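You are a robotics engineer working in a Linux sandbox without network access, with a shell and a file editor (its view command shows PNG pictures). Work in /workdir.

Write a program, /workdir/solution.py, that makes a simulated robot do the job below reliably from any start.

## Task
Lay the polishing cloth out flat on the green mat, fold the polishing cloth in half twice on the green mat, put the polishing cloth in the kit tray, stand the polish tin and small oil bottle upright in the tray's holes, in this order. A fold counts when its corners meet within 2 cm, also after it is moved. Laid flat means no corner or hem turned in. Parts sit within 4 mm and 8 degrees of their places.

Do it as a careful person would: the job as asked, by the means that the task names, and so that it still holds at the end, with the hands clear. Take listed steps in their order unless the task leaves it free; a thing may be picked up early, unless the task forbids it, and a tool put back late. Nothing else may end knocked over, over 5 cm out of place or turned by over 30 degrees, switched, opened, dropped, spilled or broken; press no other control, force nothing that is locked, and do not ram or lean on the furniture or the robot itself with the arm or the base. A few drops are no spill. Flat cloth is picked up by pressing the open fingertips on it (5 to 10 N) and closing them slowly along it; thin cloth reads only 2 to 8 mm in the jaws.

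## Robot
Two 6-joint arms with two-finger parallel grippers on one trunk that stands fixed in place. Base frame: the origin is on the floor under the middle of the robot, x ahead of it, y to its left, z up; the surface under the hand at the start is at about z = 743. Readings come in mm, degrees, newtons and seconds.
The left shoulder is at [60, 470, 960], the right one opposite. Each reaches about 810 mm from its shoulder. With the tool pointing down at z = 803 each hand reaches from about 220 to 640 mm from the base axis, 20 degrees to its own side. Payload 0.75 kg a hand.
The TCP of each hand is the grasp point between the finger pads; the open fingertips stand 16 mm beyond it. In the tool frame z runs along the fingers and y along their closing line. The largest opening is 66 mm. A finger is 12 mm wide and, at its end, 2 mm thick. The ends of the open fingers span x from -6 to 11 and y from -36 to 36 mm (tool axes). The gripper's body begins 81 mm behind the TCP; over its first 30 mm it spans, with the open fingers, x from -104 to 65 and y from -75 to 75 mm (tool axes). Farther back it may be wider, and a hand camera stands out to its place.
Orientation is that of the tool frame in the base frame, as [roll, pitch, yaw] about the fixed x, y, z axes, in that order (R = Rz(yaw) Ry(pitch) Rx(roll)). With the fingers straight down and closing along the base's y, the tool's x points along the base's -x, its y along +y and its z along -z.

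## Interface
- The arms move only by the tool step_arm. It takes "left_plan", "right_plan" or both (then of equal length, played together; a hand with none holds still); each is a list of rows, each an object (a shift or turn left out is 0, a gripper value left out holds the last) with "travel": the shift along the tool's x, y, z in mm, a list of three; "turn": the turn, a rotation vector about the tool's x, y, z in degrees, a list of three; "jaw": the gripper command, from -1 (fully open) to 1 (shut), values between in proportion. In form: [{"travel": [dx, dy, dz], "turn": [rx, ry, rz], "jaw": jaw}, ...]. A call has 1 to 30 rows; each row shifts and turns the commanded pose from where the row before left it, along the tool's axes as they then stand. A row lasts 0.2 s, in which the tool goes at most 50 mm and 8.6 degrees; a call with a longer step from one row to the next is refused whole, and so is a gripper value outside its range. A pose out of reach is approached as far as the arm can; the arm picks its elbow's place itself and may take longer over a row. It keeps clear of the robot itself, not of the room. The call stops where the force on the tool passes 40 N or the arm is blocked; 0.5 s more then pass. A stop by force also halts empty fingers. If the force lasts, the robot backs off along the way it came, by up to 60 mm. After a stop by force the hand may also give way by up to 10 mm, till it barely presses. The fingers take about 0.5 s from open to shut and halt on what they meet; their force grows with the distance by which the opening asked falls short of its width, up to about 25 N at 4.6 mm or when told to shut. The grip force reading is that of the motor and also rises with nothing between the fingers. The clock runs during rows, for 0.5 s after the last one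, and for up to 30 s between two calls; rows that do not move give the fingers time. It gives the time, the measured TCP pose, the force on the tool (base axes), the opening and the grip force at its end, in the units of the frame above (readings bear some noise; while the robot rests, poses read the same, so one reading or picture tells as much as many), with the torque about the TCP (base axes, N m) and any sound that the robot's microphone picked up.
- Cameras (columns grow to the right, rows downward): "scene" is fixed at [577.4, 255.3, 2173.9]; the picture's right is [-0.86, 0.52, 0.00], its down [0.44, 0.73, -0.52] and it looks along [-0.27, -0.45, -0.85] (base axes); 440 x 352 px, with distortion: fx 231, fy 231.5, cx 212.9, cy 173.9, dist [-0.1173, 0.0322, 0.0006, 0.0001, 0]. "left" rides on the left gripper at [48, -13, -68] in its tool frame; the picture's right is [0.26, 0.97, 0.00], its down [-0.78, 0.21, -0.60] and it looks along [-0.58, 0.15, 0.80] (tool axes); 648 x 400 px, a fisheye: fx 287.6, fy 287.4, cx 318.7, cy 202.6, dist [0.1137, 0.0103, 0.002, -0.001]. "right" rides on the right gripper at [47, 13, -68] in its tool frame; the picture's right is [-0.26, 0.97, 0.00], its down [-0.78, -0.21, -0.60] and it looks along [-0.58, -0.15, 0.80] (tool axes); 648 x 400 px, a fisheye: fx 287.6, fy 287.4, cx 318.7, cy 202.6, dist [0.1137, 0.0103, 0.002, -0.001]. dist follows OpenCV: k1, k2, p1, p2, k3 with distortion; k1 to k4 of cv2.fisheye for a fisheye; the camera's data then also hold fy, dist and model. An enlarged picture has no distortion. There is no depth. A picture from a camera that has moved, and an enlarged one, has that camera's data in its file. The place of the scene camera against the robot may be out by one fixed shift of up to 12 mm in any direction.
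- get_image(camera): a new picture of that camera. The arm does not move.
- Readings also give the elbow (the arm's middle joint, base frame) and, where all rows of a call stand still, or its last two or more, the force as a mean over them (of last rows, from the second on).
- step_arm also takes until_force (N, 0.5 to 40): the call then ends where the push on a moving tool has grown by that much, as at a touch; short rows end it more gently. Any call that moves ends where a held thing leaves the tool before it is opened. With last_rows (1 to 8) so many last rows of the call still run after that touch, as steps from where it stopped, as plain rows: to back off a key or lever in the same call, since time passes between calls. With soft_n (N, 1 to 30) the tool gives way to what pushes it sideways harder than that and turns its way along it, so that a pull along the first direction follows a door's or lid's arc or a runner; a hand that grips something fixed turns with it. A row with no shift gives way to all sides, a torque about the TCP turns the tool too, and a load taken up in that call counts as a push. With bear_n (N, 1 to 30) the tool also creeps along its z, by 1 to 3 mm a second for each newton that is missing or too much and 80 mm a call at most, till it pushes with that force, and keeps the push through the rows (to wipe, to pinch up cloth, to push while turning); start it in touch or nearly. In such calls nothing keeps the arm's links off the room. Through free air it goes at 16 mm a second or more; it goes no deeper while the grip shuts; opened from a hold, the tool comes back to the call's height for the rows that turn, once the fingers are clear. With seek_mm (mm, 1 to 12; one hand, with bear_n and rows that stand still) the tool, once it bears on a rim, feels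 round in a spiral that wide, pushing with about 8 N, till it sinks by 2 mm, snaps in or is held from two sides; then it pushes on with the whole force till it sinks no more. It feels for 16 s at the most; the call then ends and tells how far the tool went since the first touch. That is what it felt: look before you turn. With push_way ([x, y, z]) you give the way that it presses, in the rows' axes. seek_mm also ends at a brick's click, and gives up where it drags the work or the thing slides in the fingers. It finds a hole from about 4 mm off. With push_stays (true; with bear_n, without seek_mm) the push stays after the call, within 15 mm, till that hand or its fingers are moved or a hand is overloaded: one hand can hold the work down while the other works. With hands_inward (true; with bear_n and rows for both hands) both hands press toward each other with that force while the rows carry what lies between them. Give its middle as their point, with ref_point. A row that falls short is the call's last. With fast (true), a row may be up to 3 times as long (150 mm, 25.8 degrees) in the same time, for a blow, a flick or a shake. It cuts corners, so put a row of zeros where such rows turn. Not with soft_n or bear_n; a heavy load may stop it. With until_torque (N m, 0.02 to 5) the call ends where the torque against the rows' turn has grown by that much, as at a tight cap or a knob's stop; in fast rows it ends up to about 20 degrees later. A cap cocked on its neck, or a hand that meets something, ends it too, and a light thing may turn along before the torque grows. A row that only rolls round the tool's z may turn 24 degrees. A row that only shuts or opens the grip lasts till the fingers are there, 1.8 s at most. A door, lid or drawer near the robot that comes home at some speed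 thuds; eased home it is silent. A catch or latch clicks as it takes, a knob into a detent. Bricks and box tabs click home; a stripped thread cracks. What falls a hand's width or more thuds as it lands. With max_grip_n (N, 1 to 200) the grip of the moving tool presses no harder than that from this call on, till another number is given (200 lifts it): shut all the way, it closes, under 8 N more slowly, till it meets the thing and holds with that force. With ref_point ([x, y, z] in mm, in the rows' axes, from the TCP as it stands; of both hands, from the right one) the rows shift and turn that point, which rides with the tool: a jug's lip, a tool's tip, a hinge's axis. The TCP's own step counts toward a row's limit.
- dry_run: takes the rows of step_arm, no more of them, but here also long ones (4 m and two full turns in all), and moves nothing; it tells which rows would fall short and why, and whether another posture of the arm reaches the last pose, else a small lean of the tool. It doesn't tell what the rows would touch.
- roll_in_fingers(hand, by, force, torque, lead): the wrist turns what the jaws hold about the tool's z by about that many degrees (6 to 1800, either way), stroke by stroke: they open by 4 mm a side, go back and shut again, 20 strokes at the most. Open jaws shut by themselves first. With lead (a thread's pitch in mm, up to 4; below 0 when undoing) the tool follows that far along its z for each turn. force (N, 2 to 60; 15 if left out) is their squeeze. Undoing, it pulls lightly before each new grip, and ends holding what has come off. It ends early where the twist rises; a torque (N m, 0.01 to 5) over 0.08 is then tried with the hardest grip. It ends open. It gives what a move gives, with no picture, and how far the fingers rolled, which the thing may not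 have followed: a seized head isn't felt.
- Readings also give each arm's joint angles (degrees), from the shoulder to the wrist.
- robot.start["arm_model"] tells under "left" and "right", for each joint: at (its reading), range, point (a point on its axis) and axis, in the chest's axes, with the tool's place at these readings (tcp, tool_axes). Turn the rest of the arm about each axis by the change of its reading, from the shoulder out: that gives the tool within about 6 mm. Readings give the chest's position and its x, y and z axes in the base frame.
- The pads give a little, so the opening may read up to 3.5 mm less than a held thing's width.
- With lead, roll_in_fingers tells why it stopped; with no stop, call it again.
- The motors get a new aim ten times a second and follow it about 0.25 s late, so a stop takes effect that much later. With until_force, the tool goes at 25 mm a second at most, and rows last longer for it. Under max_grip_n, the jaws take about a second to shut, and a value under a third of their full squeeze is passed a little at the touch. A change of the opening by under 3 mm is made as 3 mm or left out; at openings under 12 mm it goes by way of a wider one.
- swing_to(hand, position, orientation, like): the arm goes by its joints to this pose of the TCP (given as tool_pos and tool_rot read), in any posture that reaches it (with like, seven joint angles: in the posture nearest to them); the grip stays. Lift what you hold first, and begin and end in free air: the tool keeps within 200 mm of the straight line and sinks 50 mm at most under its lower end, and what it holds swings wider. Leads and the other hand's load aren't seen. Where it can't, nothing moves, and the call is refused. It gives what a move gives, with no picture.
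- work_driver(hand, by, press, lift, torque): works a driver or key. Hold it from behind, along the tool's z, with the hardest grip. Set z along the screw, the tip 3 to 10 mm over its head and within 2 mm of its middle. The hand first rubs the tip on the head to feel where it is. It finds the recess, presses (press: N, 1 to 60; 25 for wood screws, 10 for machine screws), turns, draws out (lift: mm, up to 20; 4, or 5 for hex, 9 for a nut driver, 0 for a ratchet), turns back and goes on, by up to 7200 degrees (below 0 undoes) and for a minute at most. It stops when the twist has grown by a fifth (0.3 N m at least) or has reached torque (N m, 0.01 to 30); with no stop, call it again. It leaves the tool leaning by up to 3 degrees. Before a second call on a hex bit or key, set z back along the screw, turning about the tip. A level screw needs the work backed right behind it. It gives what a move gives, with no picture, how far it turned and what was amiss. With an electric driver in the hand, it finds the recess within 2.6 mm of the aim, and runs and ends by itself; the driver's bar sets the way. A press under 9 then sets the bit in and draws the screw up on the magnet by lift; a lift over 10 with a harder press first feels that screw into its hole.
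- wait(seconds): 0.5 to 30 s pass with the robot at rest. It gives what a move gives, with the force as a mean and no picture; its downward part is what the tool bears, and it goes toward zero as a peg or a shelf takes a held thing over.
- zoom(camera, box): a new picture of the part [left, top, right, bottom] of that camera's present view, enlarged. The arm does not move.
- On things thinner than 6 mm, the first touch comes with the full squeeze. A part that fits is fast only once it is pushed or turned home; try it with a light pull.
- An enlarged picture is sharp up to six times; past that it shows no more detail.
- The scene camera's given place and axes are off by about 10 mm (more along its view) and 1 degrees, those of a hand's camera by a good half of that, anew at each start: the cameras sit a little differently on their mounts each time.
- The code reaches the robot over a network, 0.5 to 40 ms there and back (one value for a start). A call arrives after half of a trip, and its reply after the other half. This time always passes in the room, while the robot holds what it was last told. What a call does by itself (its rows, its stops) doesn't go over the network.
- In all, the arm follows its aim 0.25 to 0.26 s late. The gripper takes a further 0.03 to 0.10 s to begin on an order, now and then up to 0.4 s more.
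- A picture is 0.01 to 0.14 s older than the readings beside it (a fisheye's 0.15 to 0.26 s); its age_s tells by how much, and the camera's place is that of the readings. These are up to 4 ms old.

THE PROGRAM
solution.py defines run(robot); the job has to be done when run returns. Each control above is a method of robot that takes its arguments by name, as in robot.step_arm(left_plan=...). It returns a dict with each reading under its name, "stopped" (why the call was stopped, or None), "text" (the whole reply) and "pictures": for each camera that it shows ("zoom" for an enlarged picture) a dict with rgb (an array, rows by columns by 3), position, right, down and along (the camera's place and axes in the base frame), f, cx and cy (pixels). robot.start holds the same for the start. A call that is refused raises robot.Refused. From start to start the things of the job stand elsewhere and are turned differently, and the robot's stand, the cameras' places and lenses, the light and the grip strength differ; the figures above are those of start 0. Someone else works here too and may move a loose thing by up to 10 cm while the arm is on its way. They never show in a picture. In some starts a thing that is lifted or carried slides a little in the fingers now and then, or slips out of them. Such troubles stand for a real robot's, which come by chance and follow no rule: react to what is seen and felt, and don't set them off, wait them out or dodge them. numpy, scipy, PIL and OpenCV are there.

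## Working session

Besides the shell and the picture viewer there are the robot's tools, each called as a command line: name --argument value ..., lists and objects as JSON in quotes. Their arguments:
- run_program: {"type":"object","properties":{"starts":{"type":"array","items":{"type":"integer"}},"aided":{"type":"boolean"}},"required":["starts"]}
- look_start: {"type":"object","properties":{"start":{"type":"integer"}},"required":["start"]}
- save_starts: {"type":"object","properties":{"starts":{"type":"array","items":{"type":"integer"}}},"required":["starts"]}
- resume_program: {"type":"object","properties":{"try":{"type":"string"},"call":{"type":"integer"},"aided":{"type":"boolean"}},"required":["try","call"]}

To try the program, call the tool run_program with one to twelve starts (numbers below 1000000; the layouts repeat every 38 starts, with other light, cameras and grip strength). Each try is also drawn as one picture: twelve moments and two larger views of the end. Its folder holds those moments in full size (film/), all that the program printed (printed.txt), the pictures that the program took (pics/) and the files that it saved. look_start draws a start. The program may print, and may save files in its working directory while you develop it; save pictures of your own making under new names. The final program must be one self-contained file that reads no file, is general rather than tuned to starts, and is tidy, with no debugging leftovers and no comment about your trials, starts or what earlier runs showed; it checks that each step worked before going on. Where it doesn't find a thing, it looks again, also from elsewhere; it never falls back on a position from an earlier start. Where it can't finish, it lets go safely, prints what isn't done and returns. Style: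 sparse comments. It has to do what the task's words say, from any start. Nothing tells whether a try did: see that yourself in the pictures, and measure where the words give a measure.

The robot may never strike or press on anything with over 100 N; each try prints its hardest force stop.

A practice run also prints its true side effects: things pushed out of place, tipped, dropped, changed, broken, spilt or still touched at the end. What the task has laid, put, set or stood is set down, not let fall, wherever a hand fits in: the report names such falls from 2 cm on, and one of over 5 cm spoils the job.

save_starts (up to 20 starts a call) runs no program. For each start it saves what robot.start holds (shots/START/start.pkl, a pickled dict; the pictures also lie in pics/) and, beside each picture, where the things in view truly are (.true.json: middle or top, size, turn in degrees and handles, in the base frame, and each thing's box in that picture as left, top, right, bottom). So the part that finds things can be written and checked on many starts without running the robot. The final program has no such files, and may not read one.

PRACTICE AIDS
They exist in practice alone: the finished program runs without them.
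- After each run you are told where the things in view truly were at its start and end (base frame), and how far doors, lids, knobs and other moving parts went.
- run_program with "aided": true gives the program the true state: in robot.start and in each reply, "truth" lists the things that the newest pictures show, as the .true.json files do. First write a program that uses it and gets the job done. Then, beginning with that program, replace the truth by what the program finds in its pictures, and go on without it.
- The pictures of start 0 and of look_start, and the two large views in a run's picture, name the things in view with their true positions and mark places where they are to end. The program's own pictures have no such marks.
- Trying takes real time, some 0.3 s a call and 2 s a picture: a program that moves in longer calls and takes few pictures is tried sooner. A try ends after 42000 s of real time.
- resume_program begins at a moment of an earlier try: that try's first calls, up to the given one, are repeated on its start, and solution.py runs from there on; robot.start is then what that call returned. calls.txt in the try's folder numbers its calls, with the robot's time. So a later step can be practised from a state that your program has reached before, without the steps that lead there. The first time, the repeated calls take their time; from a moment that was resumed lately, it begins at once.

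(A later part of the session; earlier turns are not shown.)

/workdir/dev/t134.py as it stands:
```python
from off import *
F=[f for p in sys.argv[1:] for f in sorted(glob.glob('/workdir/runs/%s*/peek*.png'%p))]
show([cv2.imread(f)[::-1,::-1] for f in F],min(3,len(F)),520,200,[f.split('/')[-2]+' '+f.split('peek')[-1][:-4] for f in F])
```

run_program --starts '[41,42,45,70,63,64,52,2,20,13]' --aided true

```text
start 41: the program ran to its end; ended at 766 s after 479 calls; force stops 0; side effects: none; picture: runs/129_start41/film.png
truly, at the start (base frame, mm): polishing cloth middle [380.0, 110.0, 761.0], its own corners [[317.0, 189.0, 744.0], [388.0, 115.0, 744.0], [488.0, 10.0, 744.0], [319.0, 130.0, 748.0]], 21% lying open; green mat top [443.0, 131.0, 743.0], turned -90.0 degrees; kit tray top [364.0, -254.0, 745.0], turned -90.0 degrees; polish tin middle [497.0, 422.0, 754.0], turned 90.0 degrees; small oil bottle middle [262.0, 423.0, 777.0], turned -114.0 degrees; kit tray middle [403.0, -254.0, 755.0], turned -90.0 degrees
truly, at the end (base frame, mm): polishing cloth middle [454.0, -5.0, 749.0], its own corners [[480.0, -28.0, 744.0], [554.0, -72.0, 750.0], [545.0, 83.0, 755.0], [535.0, 89.0, 744.0]], 32% lying open; green mat top [443.0, 131.0, 743.0], turned -90.0 degrees; kit tray top [364.0, -254.0, 745.0], turned -90.0 degrees; polish tin middle [497.0, 422.0, 754.0], turned 90.0 degrees; small oil bottle middle [262.0, 423.0, 777.0], turned -114.0 degrees; kit tray middle [403.0, -254.0, 755.0], turned -90.0 degrees; teal dowel middle [352.0, -599.0, 783.0], turned -90.0 degrees; teal dowel middle [390.0, -599.0, 783.0], turned -90.0 degrees; teal dowel middle [428.0, -599.0, 783.0], turned -90.0 degrees; teal dowel middle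 [466.0, -599.0, 783.0], turned -90.0 degrees; dowel holder middle [428.0, -599.0, 751.0], turned -90.0 degrees; teal dowel middle [504.0, -599.0, 783.0], turned -90.0 degrees

start 42: the program ran to its end; ended at 740 s after 462 calls; force stops 0; side effects: none; picture: runs/129_start42/film.png
truly, at the start (base frame, mm): polishing cloth middle [576.0, -12.0, 758.0], its own corners [[541.0, 92.0, 748.0], [565.0, -12.0, 744.0], [678.0, -125.0, 745.0], [504.0, 33.0, 744.0]], 26% lying open; green mat top [493.0, -19.0, 743.0], turned -90.0 degrees; kit tray top [414.0, -404.0, 745.0], turned -90.0 degrees; polish tin middle [419.0, 273.0, 754.0], turned 114.0 degrees; small oil bottle middle [293.0, 301.0, 777.0], turned 128.0 degrees; kit tray middle [453.0, -404.0, 755.0], turned -90.0 degrees
truly, at the end (base frame, mm): polishing cloth middle [417.0, -39.0, 745.0], its own corners [[290.0, 123.0, 767.0], [581.0, 115.0, 744.0], [573.0, -202.0, 744.0], [257.0, -182.0, 752.0]], 97% lying open; green mat top [493.0, -19.0, 743.0], turned -90.0 degrees; kit tray top [414.0, -404.0, 745.0], turned -90.0 degrees; polish tin middle [419.0, 273.0, 754.0], turned 114.0 degrees; kit tray middle [453.0, -404.0, 755.0], turned -90.0 degrees; four-slot shelf middle [483.0, 680.0, 746.0], turned -90.0 degrees; teal dowel middle [402.0, -749.0, 783.0], turned -90.0 degrees; teal dowel middle [440.0, -749.0, 783.0], turned -90.0 degrees; teal dowel middle [478.0, -749.0, 783.0], turned -90.0 degrees

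start 45: the program ran to its end; ended at 768 s after 472 calls; force stops 0; side effects: none; picture: runs/129_start45/film.png
truly, at the start (base frame, mm): polishing cloth middle [419.0, -140.0, 759.0], its own corners [[383.0, -40.0, 744.0], [418.0, -135.0, 744.0], [520.0, -235.0, 744.0], [349.0, -121.0, 744.0]], 27% lying open; green mat top [393.0, -69.0, 743.0], turned -90.0 degrees; kit tray top [314.0, -454.0, 745.0], turned -90.0 degrees; polish tin middle [251.0, 242.0, 754.0], turned 137.0 degrees; small oil bottle middle [504.0, 246.0, 777.0], turned 69.0 degrees; kit tray middle [353.0, -454.0, 755.0], turned -90.0 degrees
truly, at the end (base frame, mm): polishing cloth middle [459.0, -27.0, 748.0], its own corners [[548.0, -90.0, 751.0], [566.0, -60.0, 744.0], [562.0, -72.0, 752.0], [531.0, -100.0, 751.0]], 27% lying open; green mat top [393.0, -69.0, 743.0], turned -90.0 degrees; kit tray top [314.0, -454.0, 745.0], turned -90.0 degrees; polish tin middle [251.0, 242.0, 754.0], turned 137.0 degrees; small oil bottle middle [504.0, 246.0, 777.0], turned 69.0 degrees; kit tray middle [353.0, -454.0, 755.0], turned -90.0 degrees; four-slot shelf middle [383.0, 630.0, 746.0], turned -90.0 degrees; sample fob middle [554.0, 569.0, 760.0], turned -90.0 degrees; three-slot shelf middle [473.0, 630.0, 746.0], turned -90.0 degrees; yellow sample disc middle [602.0, 581.0, 773.0], turned -90.0 degrees; red sample disc middle [602.0, 639.0, 773.0], turned -90.0 degrees; sample holder middle [578.0, 640.0, 748.0], turned -90.0 degrees

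start 70: the program ran to its end; ended at 829 s after 523 calls; force stops 0; side effects: none; picture: runs/129_start70/film.png
truly, at the start (base frame, mm): polishing cloth middle [403.0, -99.0, 760.0], its own corners [[343.0, -1.0, 744.0], [404.0, -106.0, 744.0], [512.0, -203.0, 744.0], [332.0, -82.0, 746.0]], 25% lying open; green mat top [443.0, -69.0, 743.0], turned -90.0 degrees; kit tray top [364.0, -454.0, 745.0], turned -90.0 degrees; polish tin middle [337.0, 232.0, 754.0], turned 9.0 degrees; small oil bottle middle [486.0, 226.0, 777.0], turned -149.0 degrees; kit tray middle [403.0, -454.0, 755.0], turned -90.0 degrees
truly, at the end (base frame, mm): polishing cloth middle [467.0, 55.0, 752.0], its own corners [[485.0, 11.0, 745.0], [538.0, 112.0, 757.0], [535.0, 122.0, 744.0], [484.0, 15.0, 744.0]], 24% lying open; green mat top [443.0, -69.0, 743.0], turned -90.0 degrees; kit tray top [364.0, -454.0, 745.0], turned -90.0 degrees; polish tin middle [337.0, 232.0, 754.0], turned 9.0 degrees; small oil bottle middle [486.0, 226.0, 777.0], turned -149.0 degrees; kit tray middle [403.0, -454.0, 755.0], turned -90.0 degrees; four-slot shelf middle [433.0, 630.0, 746.0], turned -90.0 degrees; three-slot shelf middle [523.0, 630.0, 746.0], turned -90.0 degrees; sample fob middle [604.0, 570.0, 760.0], turned -90.0 degrees; sample fob middle [604.0, 617.0, 760.0], turned -90.0 degrees; yellow sample disc middle [652.0, 581.0, 773.0], turned -90.0 degrees
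Trying again: the cloth slipped, or an arm was stopped

start 63: the program ran to its end; ended at 851 s after 523 calls; force stops 0; side effects: none; picture: runs/129_start63/film.png
truly, at the start (base frame, mm): polishing cloth middle [459.0, 85.0, 756.0], its own corners [[372.0, 138.0, 744.0], [453.0, 63.0, 744.0], [587.0, 58.0, 749.0], [372.0, 68.0, 744.0]], 25% lying open; green mat top [493.0, 81.0, 743.0], turned -90.0 degrees; kit tray top [414.0, -304.0, 745.0], turned -90.0 degrees; polish tin middle [329.0, 388.0, 754.0], turned 165.0 degrees; small oil bottle middle [512.0, 371.0, 777.0], turned 117.0 degrees; kit tray middle [453.0, -304.0, 755.0], turned -90.0 degrees
truly, at the end (base frame, mm): polishing cloth middle [419.0, -300.0, 750.0], its own corners [[348.0, -221.0, 746.0], [341.0, -228.0, 762.0], [338.0, -219.0, 751.0], [349.0, -217.0, 748.0]], 26% lying open; green mat top [493.0, 81.0, 743.0], turned -90.0 degrees; kit tray top [414.0, -304.0, 745.0], turned -90.0 degrees; small oil bottle middle [512.0, 371.0, 777.0], turned 117.0 degrees; kit tray middle [453.0, -304.0, 755.0], turned -90.0 degrees; teal dowel middle [402.0, -649.0, 783.0], turned -90.0 degrees; teal dowel middle [440.0, -649.0, 783.0], turned -90.0 degrees; teal dowel middle [478.0, -649.0, 783.0], turned -90.0 degrees; teal dowel middle [516.0, -649.0, 783.0], turned -90.0 degrees; dowel holder middle [478.0, -649.0, 751.0], turned -90.0 degrees; teal dowel middle [554.0, -649.0, 783.0], turned -90.0 degrees

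start 64: the program ran to its end; ended at 840 s after 526 calls; force stops 0; side effects: none; picture: runs/129_start64/film.png
truly, at the start (base frame, mm): polishing cloth middle [347.0, 136.0, 759.0], its own corners [[265.0, 191.0, 744.0], [343.0, 139.0, 744.0], [487.0, 90.0, 744.0], [275.0, 114.0, 744.0]], 27% lying open; green mat top [393.0, 131.0, 743.0], turned -90.0 degrees; kit tray top [314.0, -254.0, 745.0], turned -90.0 degrees; polish tin middle [280.0, 436.0, 754.0], turned 155.0 degrees; small oil bottle middle [506.0, 416.0, 777.0], turned 86.0 degrees; kit tray middle [353.0, -254.0, 755.0], turned -90.0 degrees
truly, at the end (base frame, mm): polishing cloth middle [320.0, -243.0, 749.0], its own corners [[249.0, -162.0, 750.0], [251.0, -160.0, 746.0], [253.0, -154.0, 747.0], [263.0, -150.0, 747.0]], 26% lying open; green mat top [393.0, 131.0, 743.0], turned -90.0 degrees; kit tray top [314.0, -254.0, 745.0], turned -90.0 degrees; small oil bottle middle [506.0, 416.0, 777.0], turned 86.0 degrees; kit tray middle [353.0, -254.0, 755.0], turned -90.0 degrees; teal dowel middle [340.0, -599.0, 783.0], turned -90.0 degrees; teal dowel middle [378.0, -599.0, 783.0], turned -90.0 degrees; teal dowel middle [302.0, -599.0, 783.0], turned -90.0 degrees; teal dowel middle [416.0, -599.0, 783.0], turned -90.0 degrees; teal dowel middle [454.0, -599.0, 783.0], turned -90.0 degrees; dowel holder middle [378.0, -599.0, 751.0], turned -90.0 degrees

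start 52: the program ran to its end; ended at 885 s after 547 calls; force stops 0; side effects: none; picture: runs/129_start52/film.png
truly, at the start (base frame, mm): polishing cloth middle [422.0, -79.0, 758.0], its own corners [[332.0, -19.0, 744.0], [397.0, -102.0, 744.0], [575.0, -129.0, 744.0], [355.0, -93.0, 744.0]], 25% lying open; green mat top [393.0, -19.0, 743.0], turned -90.0 degrees; kit tray top [314.0, -404.0, 745.0], turned -90.0 degrees; polish tin middle [271.0, 295.0, 754.0], turned -60.0 degrees; small oil bottle middle [562.0, 282.0, 777.0], turned 4.0 degrees; kit tray middle [353.0, -404.0, 755.0], turned -90.0 degrees
truly, at the end (base frame, mm): polishing cloth middle [464.0, -19.0, 750.0], its own corners [[533.0, -68.0, 744.0], [516.0, -86.0, 746.0], [558.0, -78.0, 766.0], [550.0, -59.0, 744.0]], 25% lying open; green mat top [393.0, -19.0, 743.0], turned -90.0 degrees; kit tray top [314.0, -404.0, 745.0], turned -90.0 degrees; polish tin middle [271.0, 295.0, 754.0], turned -60.0 degrees; small oil bottle middle [562.0, 282.0, 777.0], turned 4.0 degrees; kit tray middle [353.0, -404.0, 755.0], turned -90.0 degrees; four-slot shelf middle [383.0, 680.0, 746.0], turned -90.0 degrees; three-slot shelf middle [473.0, 680.0, 746.0], turned -90.0 degrees; yellow sample disc middle [602.0, 631.0, 773.0], turned -90.0 degrees; teal dowel middle [340.0, -749.0, 783.0], turned -90.0 degrees; teal dowel middle [378.0, -749.0, 783.0], turned -90.0 degrees; teal dowel middle [302.0, -749.0, 783.0], turned -90.0 degrees; teal dowel middle [416.0, -749.0, 783.0], turned -90.0 degrees; teal dowel middle [454.0, -749.0, 783.0], turned -90.0 degrees
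Trying again: a move was out of reach or in the way of something

start 2: the program ran to its end; ended at 1017 s after 628 calls; force stops 0; side effects: none; picture: runs/129_start2/film.png
truly, at the start (base frame, mm): polishing cloth middle [461.0, 38.0, 761.0], its own corners [[397.0, 115.0, 745.0], [430.0, 17.0, 744.0], [559.0, -60.0, 744.0], [391.0, 71.0, 749.0]], 19% lying open; green mat top [443.0, 31.0, 743.0], turned -90.0 degrees; kit tray top [364.0, -354.0, 745.0], turned -90.0 degrees; polish tin middle [328.0, 341.0, 754.0], turned 94.0 degrees; small oil bottle middle [399.0, 339.0, 777.0], turned 99.0 degrees; kit tray middle [403.0, -354.0, 755.0], turned -90.0 degrees
truly, at the end (base frame, mm): polishing cloth middle [458.0, 19.0, 749.0], its own corners [[550.0, 80.0, 744.0], [555.0, 68.0, 744.0], [562.0, 56.0, 747.0], [561.0, 51.0, 744.0]], 26% lying open; green mat top [443.0, 31.0, 743.0], turned -90.0 degrees; kit tray top [364.0, -354.0, 745.0], turned -90.0 degrees; polish tin middle [328.0, 341.0, 754.0], turned 94.0 degrees; small oil bottle middle [399.0, 339.0, 777.0], turned 99.0 degrees; kit tray middle [403.0, -354.0, 755.0], turned -90.0 degrees; teal dowel middle [352.0, -699.0, 783.0], turned -90.0 degrees; teal dowel middle [390.0, -699.0, 783.0], turned -90.0 degrees; teal dowel middle [428.0, -699.0, 783.0], turned -90.0 degrees; teal dowel middle [466.0, -699.0, 783.0], turned -90.0 degrees; dowel holder middle [428.0, -699.0, 751.0], turned -90.0 degrees; teal dowel middle [504.0, -699.0, 783.0], turned -90.0 degrees; four-slot shelf middle [433.0, 730.0, 746.0], turned -90.0 degrees
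Trying again: a move was out of reach or in the way of something

start 20: the program ran to its end; ended at 866 s after 526 calls; force stops 0; side effects: none; picture: runs/129_start20/film.png
truly, at the start (base frame, mm): polishing cloth middle [432.0, 46.0, 760.0], its own corners [[352.0, 112.0, 744.0], [425.0, 29.0, 744.0], [572.0, 14.0, 744.0], [357.0, 48.0, 753.0]], 21% lying open; green mat top [443.0, 81.0, 743.0], turned -90.0 degrees; kit tray top [364.0, -304.0, 745.0], turned -90.0 degrees; polish tin middle [618.0, 404.0, 754.0], turned -167.0 degrees; small oil bottle middle [300.0, 378.0, 777.0], turned -22.0 degrees; kit tray middle [403.0, -304.0, 755.0], turned -90.0 degrees
truly, at the end (base frame, mm): polishing cloth middle [452.0, 20.0, 748.0], its own corners [[542.0, 76.0, 744.0], [553.0, 49.0, 748.0], [560.0, 60.0, 746.0], [548.0, 76.0, 745.0]], 27% lying open; green mat top [443.0, 81.0, 743.0], turned -90.0 degrees; kit tray top [364.0, -311.0, 745.0], turned -88.0 degrees; polish tin middle [618.0, 404.0, 754.0], turned -167.0 degrees; small oil bottle middle [300.0, 378.0, 777.0], turned -22.0 degrees; kit tray middle [403.0, -309.0, 755.0], turned -88.0 degrees; teal dowel middle [352.0, -649.0, 783.0], turned -90.0 degrees; teal dowel middle [390.0, -649.0, 783.0], turned -90.0 degrees; teal dowel middle [428.0, -649.0, 783.0], turned -90.0 degrees; teal dowel middle [466.0, -649.0, 783.0], turned -90.0 degrees; dowel holder middle [428.0, -649.0, 751.0], turned -90.0 degrees; teal dowel middle [504.0, -649.0, 783.0], turned -90.0 degrees

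start 13: the program ran to its end; ended at 694 s after 455 calls; force stops 0; side effects: none; picture: runs/129_start13/film.png
truly, at the start (base frame, mm): polishing cloth middle [407.0, -146.0, 760.0], its own corners [[326.0, -82.0, 744.0], [421.0, -142.0, 744.0], [540.0, -179.0, 744.0], [332.0, -149.0, 744.0]], 22% lying open; green mat top [393.0, -69.0, 743.0], turned -90.0 degrees; kit tray top [314.0, -454.0, 745.0], turned -90.0 degrees; polish tin middle [275.0, 218.0, 754.0], turned -99.0 degrees; small oil bottle middle [470.0, 242.0, 777.0], turned -6.0 degrees; kit tray middle [353.0, -454.0, 755.0], turned -90.0 degrees; teak offcut middle [768.0, -429.0, 751.0], turned -102.0 degrees
truly, at the end (base frame, mm): polishing cloth middle [388.0, -1.0, 753.0], its own corners [[405.0, -121.0, 747.0], [386.0, -122.0, 750.0], [364.0, 28.0, 744.0], [391.0, 29.0, 744.0]], 26% lying open; green mat top [393.0, -69.0, 743.0], turned -90.0 degrees; kit tray top [314.0, -454.0, 745.0], turned -90.0 degrees; polish tin middle [275.0, 218.0, 754.0], turned -99.0 degrees; small oil bottle middle [470.0, 242.0, 777.0], turned -6.0 degrees; kit tray middle [353.0, -454.0, 755.0], turned -90.0 degrees; four-slot shelf middle [383.0, 630.0, 746.0], turned -90.0 degrees; sample fob middle [554.0, 570.0, 760.0], turned -90.0 degrees; three-slot shelf middle [473.0, 630.0, 746.0], turned -90.0 degrees; yellow sample disc middle [602.0, 581.0, 773.0], turned -90.0 degrees; sample fob middle [554.0, 617.0, 760.0], turned -90.0 degrees; red sample disc middle [602.0, 639.0, 773.0], turned -90.0 degrees; sample holder middle [578.0, 640.0, 748.0], turned -90.0 degrees
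```

```bash
cd /workdir/dev; python3 t106.py 129; python3 t134.py 129
```

```text
AFH 129_13    161 m+1 k  1 g2.0 2.0 h  2  -1 |x  3  -1 y  0   1 z  6   3 S  7 |g4.8 5.4  -7   1   4   2 :  5   3  -6  -1 :  2   3   6  12 M 16 | -4   3   6  -6 T 17
AFH 129_2     230 m-1 k -6 g2.2 2.2 h -2   0 |x -1   2 y -4  -1 z 12   1 S 13 |g4.5 4.8  -5   1   1   3 :  0   0   0  -1 :  1   1   3   6 M  9 | -1   3   4  -6 T 14
AFH 129_52    479 m+1 k  6 g2.1 2.1 h  2  -2 |x  4   4 y  3   5 z  3   7 S  9 |g5.2 4.9 -26  -4  15  16 :  4  -7  -9  11 :  3   1   1  23 M 47
AFH 129_70    453 m+1 k -6 g2.2 2.2 h -1   0 |x -1   2 y -1   0 z 10   6 S 10 |g4.9 4.3 -42 -42  43  42 : 42  38 -45 -35 :  2   1   1  14 M122
AFh 129_2     566 m-1 k  5 g2.2 2.2 h  1  -4 |x  3   1 y  5   1 z  4   0 S  7 |g4.8 4.2 -12   8   7  -3 : 13 -11  -6   3 :  1   1   4   1 M 31
AFh 129_20    141 m-1 k  4 g2.0 2.0 h  3  -3 |x  2   0 y  3   3 z  5   4 S  6 |g4.3 4.7 -10   5  11  -7 :  7  -5  -6   4 :  1   1   1  11 M 25
AFh 129_45    403 m+1 k  1 g1.9 1.9 h  0  -3 |x  1   1 y  0   2 z  2   1 S  2 |g4.4 5.5 -26  -7  20  13 : 11   8 -14  -4 :  8   8   1   9 M 54
AFh 129_63    231 m-1 k  6 g2.1 2.2 h  4  -1 |x  2   2 y  0   1 z  1   1 S  2 |g4.3 4.1 -10   1  10  -1 : 10  -2  -8   1 :  6   6   5   9 M 26
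AFh 129_63    429 m-1 k -3 g2.1 2.1 h -4  -3 |x  0  -1 y  0   2 z 11  10 S 11 |g4.2 4.8  -1   4   0  -3 : -4  -6   7   3 :  1   2   5  20 M 21 |  0   4   2  -7 T 20
AfH 129_13    383 m+1 k -4 g2.0 2.0 h -1   1 |x  4   3 y -7  -3 z  1   2 S  8 |g5.1 5.1  -8 -26   4  30 : 76  71 -78 -69 :  4   7   1   1 M155
AfH 129_41    135 m-1 k  8 g2.2 2.2 h -1  -2 |x  0   0 y  3   5 z  6   3 S  7 |g5.0 4.7  -9   7   7  -5 :  5  -5  -3   2 :  1   1  13  10 M 21 | -8   8   7  -6 T 23
AfH 129_41    408 m-1 k -2 g2.2 2.2 h  2   4 |x  5   2 y -4   1 z  8   7 S 10 |g6.5 4.3 -18 -30  55  -7 : 69 -60 -76  67 :  1   1   7  12 M162
AfH 129_45    122 m+1 k -4 g1.9 1.9 h  2  -3 |x  1  -2 y -2   0 z  4   2 S  5 |g5.2 4.8 -12   7   9  -4 :  4  -4  -7   7 :  1   2   5   9 M 24
AfH 129_52    145 m+1 k-10 g2.1 2.1 h  1  -1 |x  2   0 y -7  -6 z  2   4 S  8 |g4.5 4.2  17 -56  43  -4 : 32 -50 -32  49 :  1   1   1   4 M112
AfH 129_64    434 m-1 k -0 g2.1 2.1 h  0   4 |x  1   2 y  3  -1 z  2   2 S  4 |g5.0 5.5  -7  -1   5   2 :  1   1  -6   3 :  1   1   1   5 M 14 | -4   2   6  -6 T 19
Afh 129_20    460 m-1 k  7 g2.0 2.0 h  4   0 |x  2   1 y  4   3 z  9   1 S 10 |g4.3 4.7 -12   8  10  -6 :  7 -15  -2   9 :  1   5   3   2 M 29
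Afh 129_64    185 m-1 k -6 g2.1 1.9 h -1   3 |x -2   4 y  1   0 z  4   3 S  5 |g4.8 4.6  -7  -1   5   2 :  1   2  -6   4 :  1   2   1   8 M 13 | -2   3   6  -8 T 27
Afh 129_70    126 m+1 k  2 g2.2 2.3 h  3  -2 |x  4  -2 y -1   0 z  1   1 S  4 |g4.5 4.5  -8   0   3   5 :  2   0  -2   0 :  1   1   6   7 M 15 |  0   5   6 -12 T 22
```

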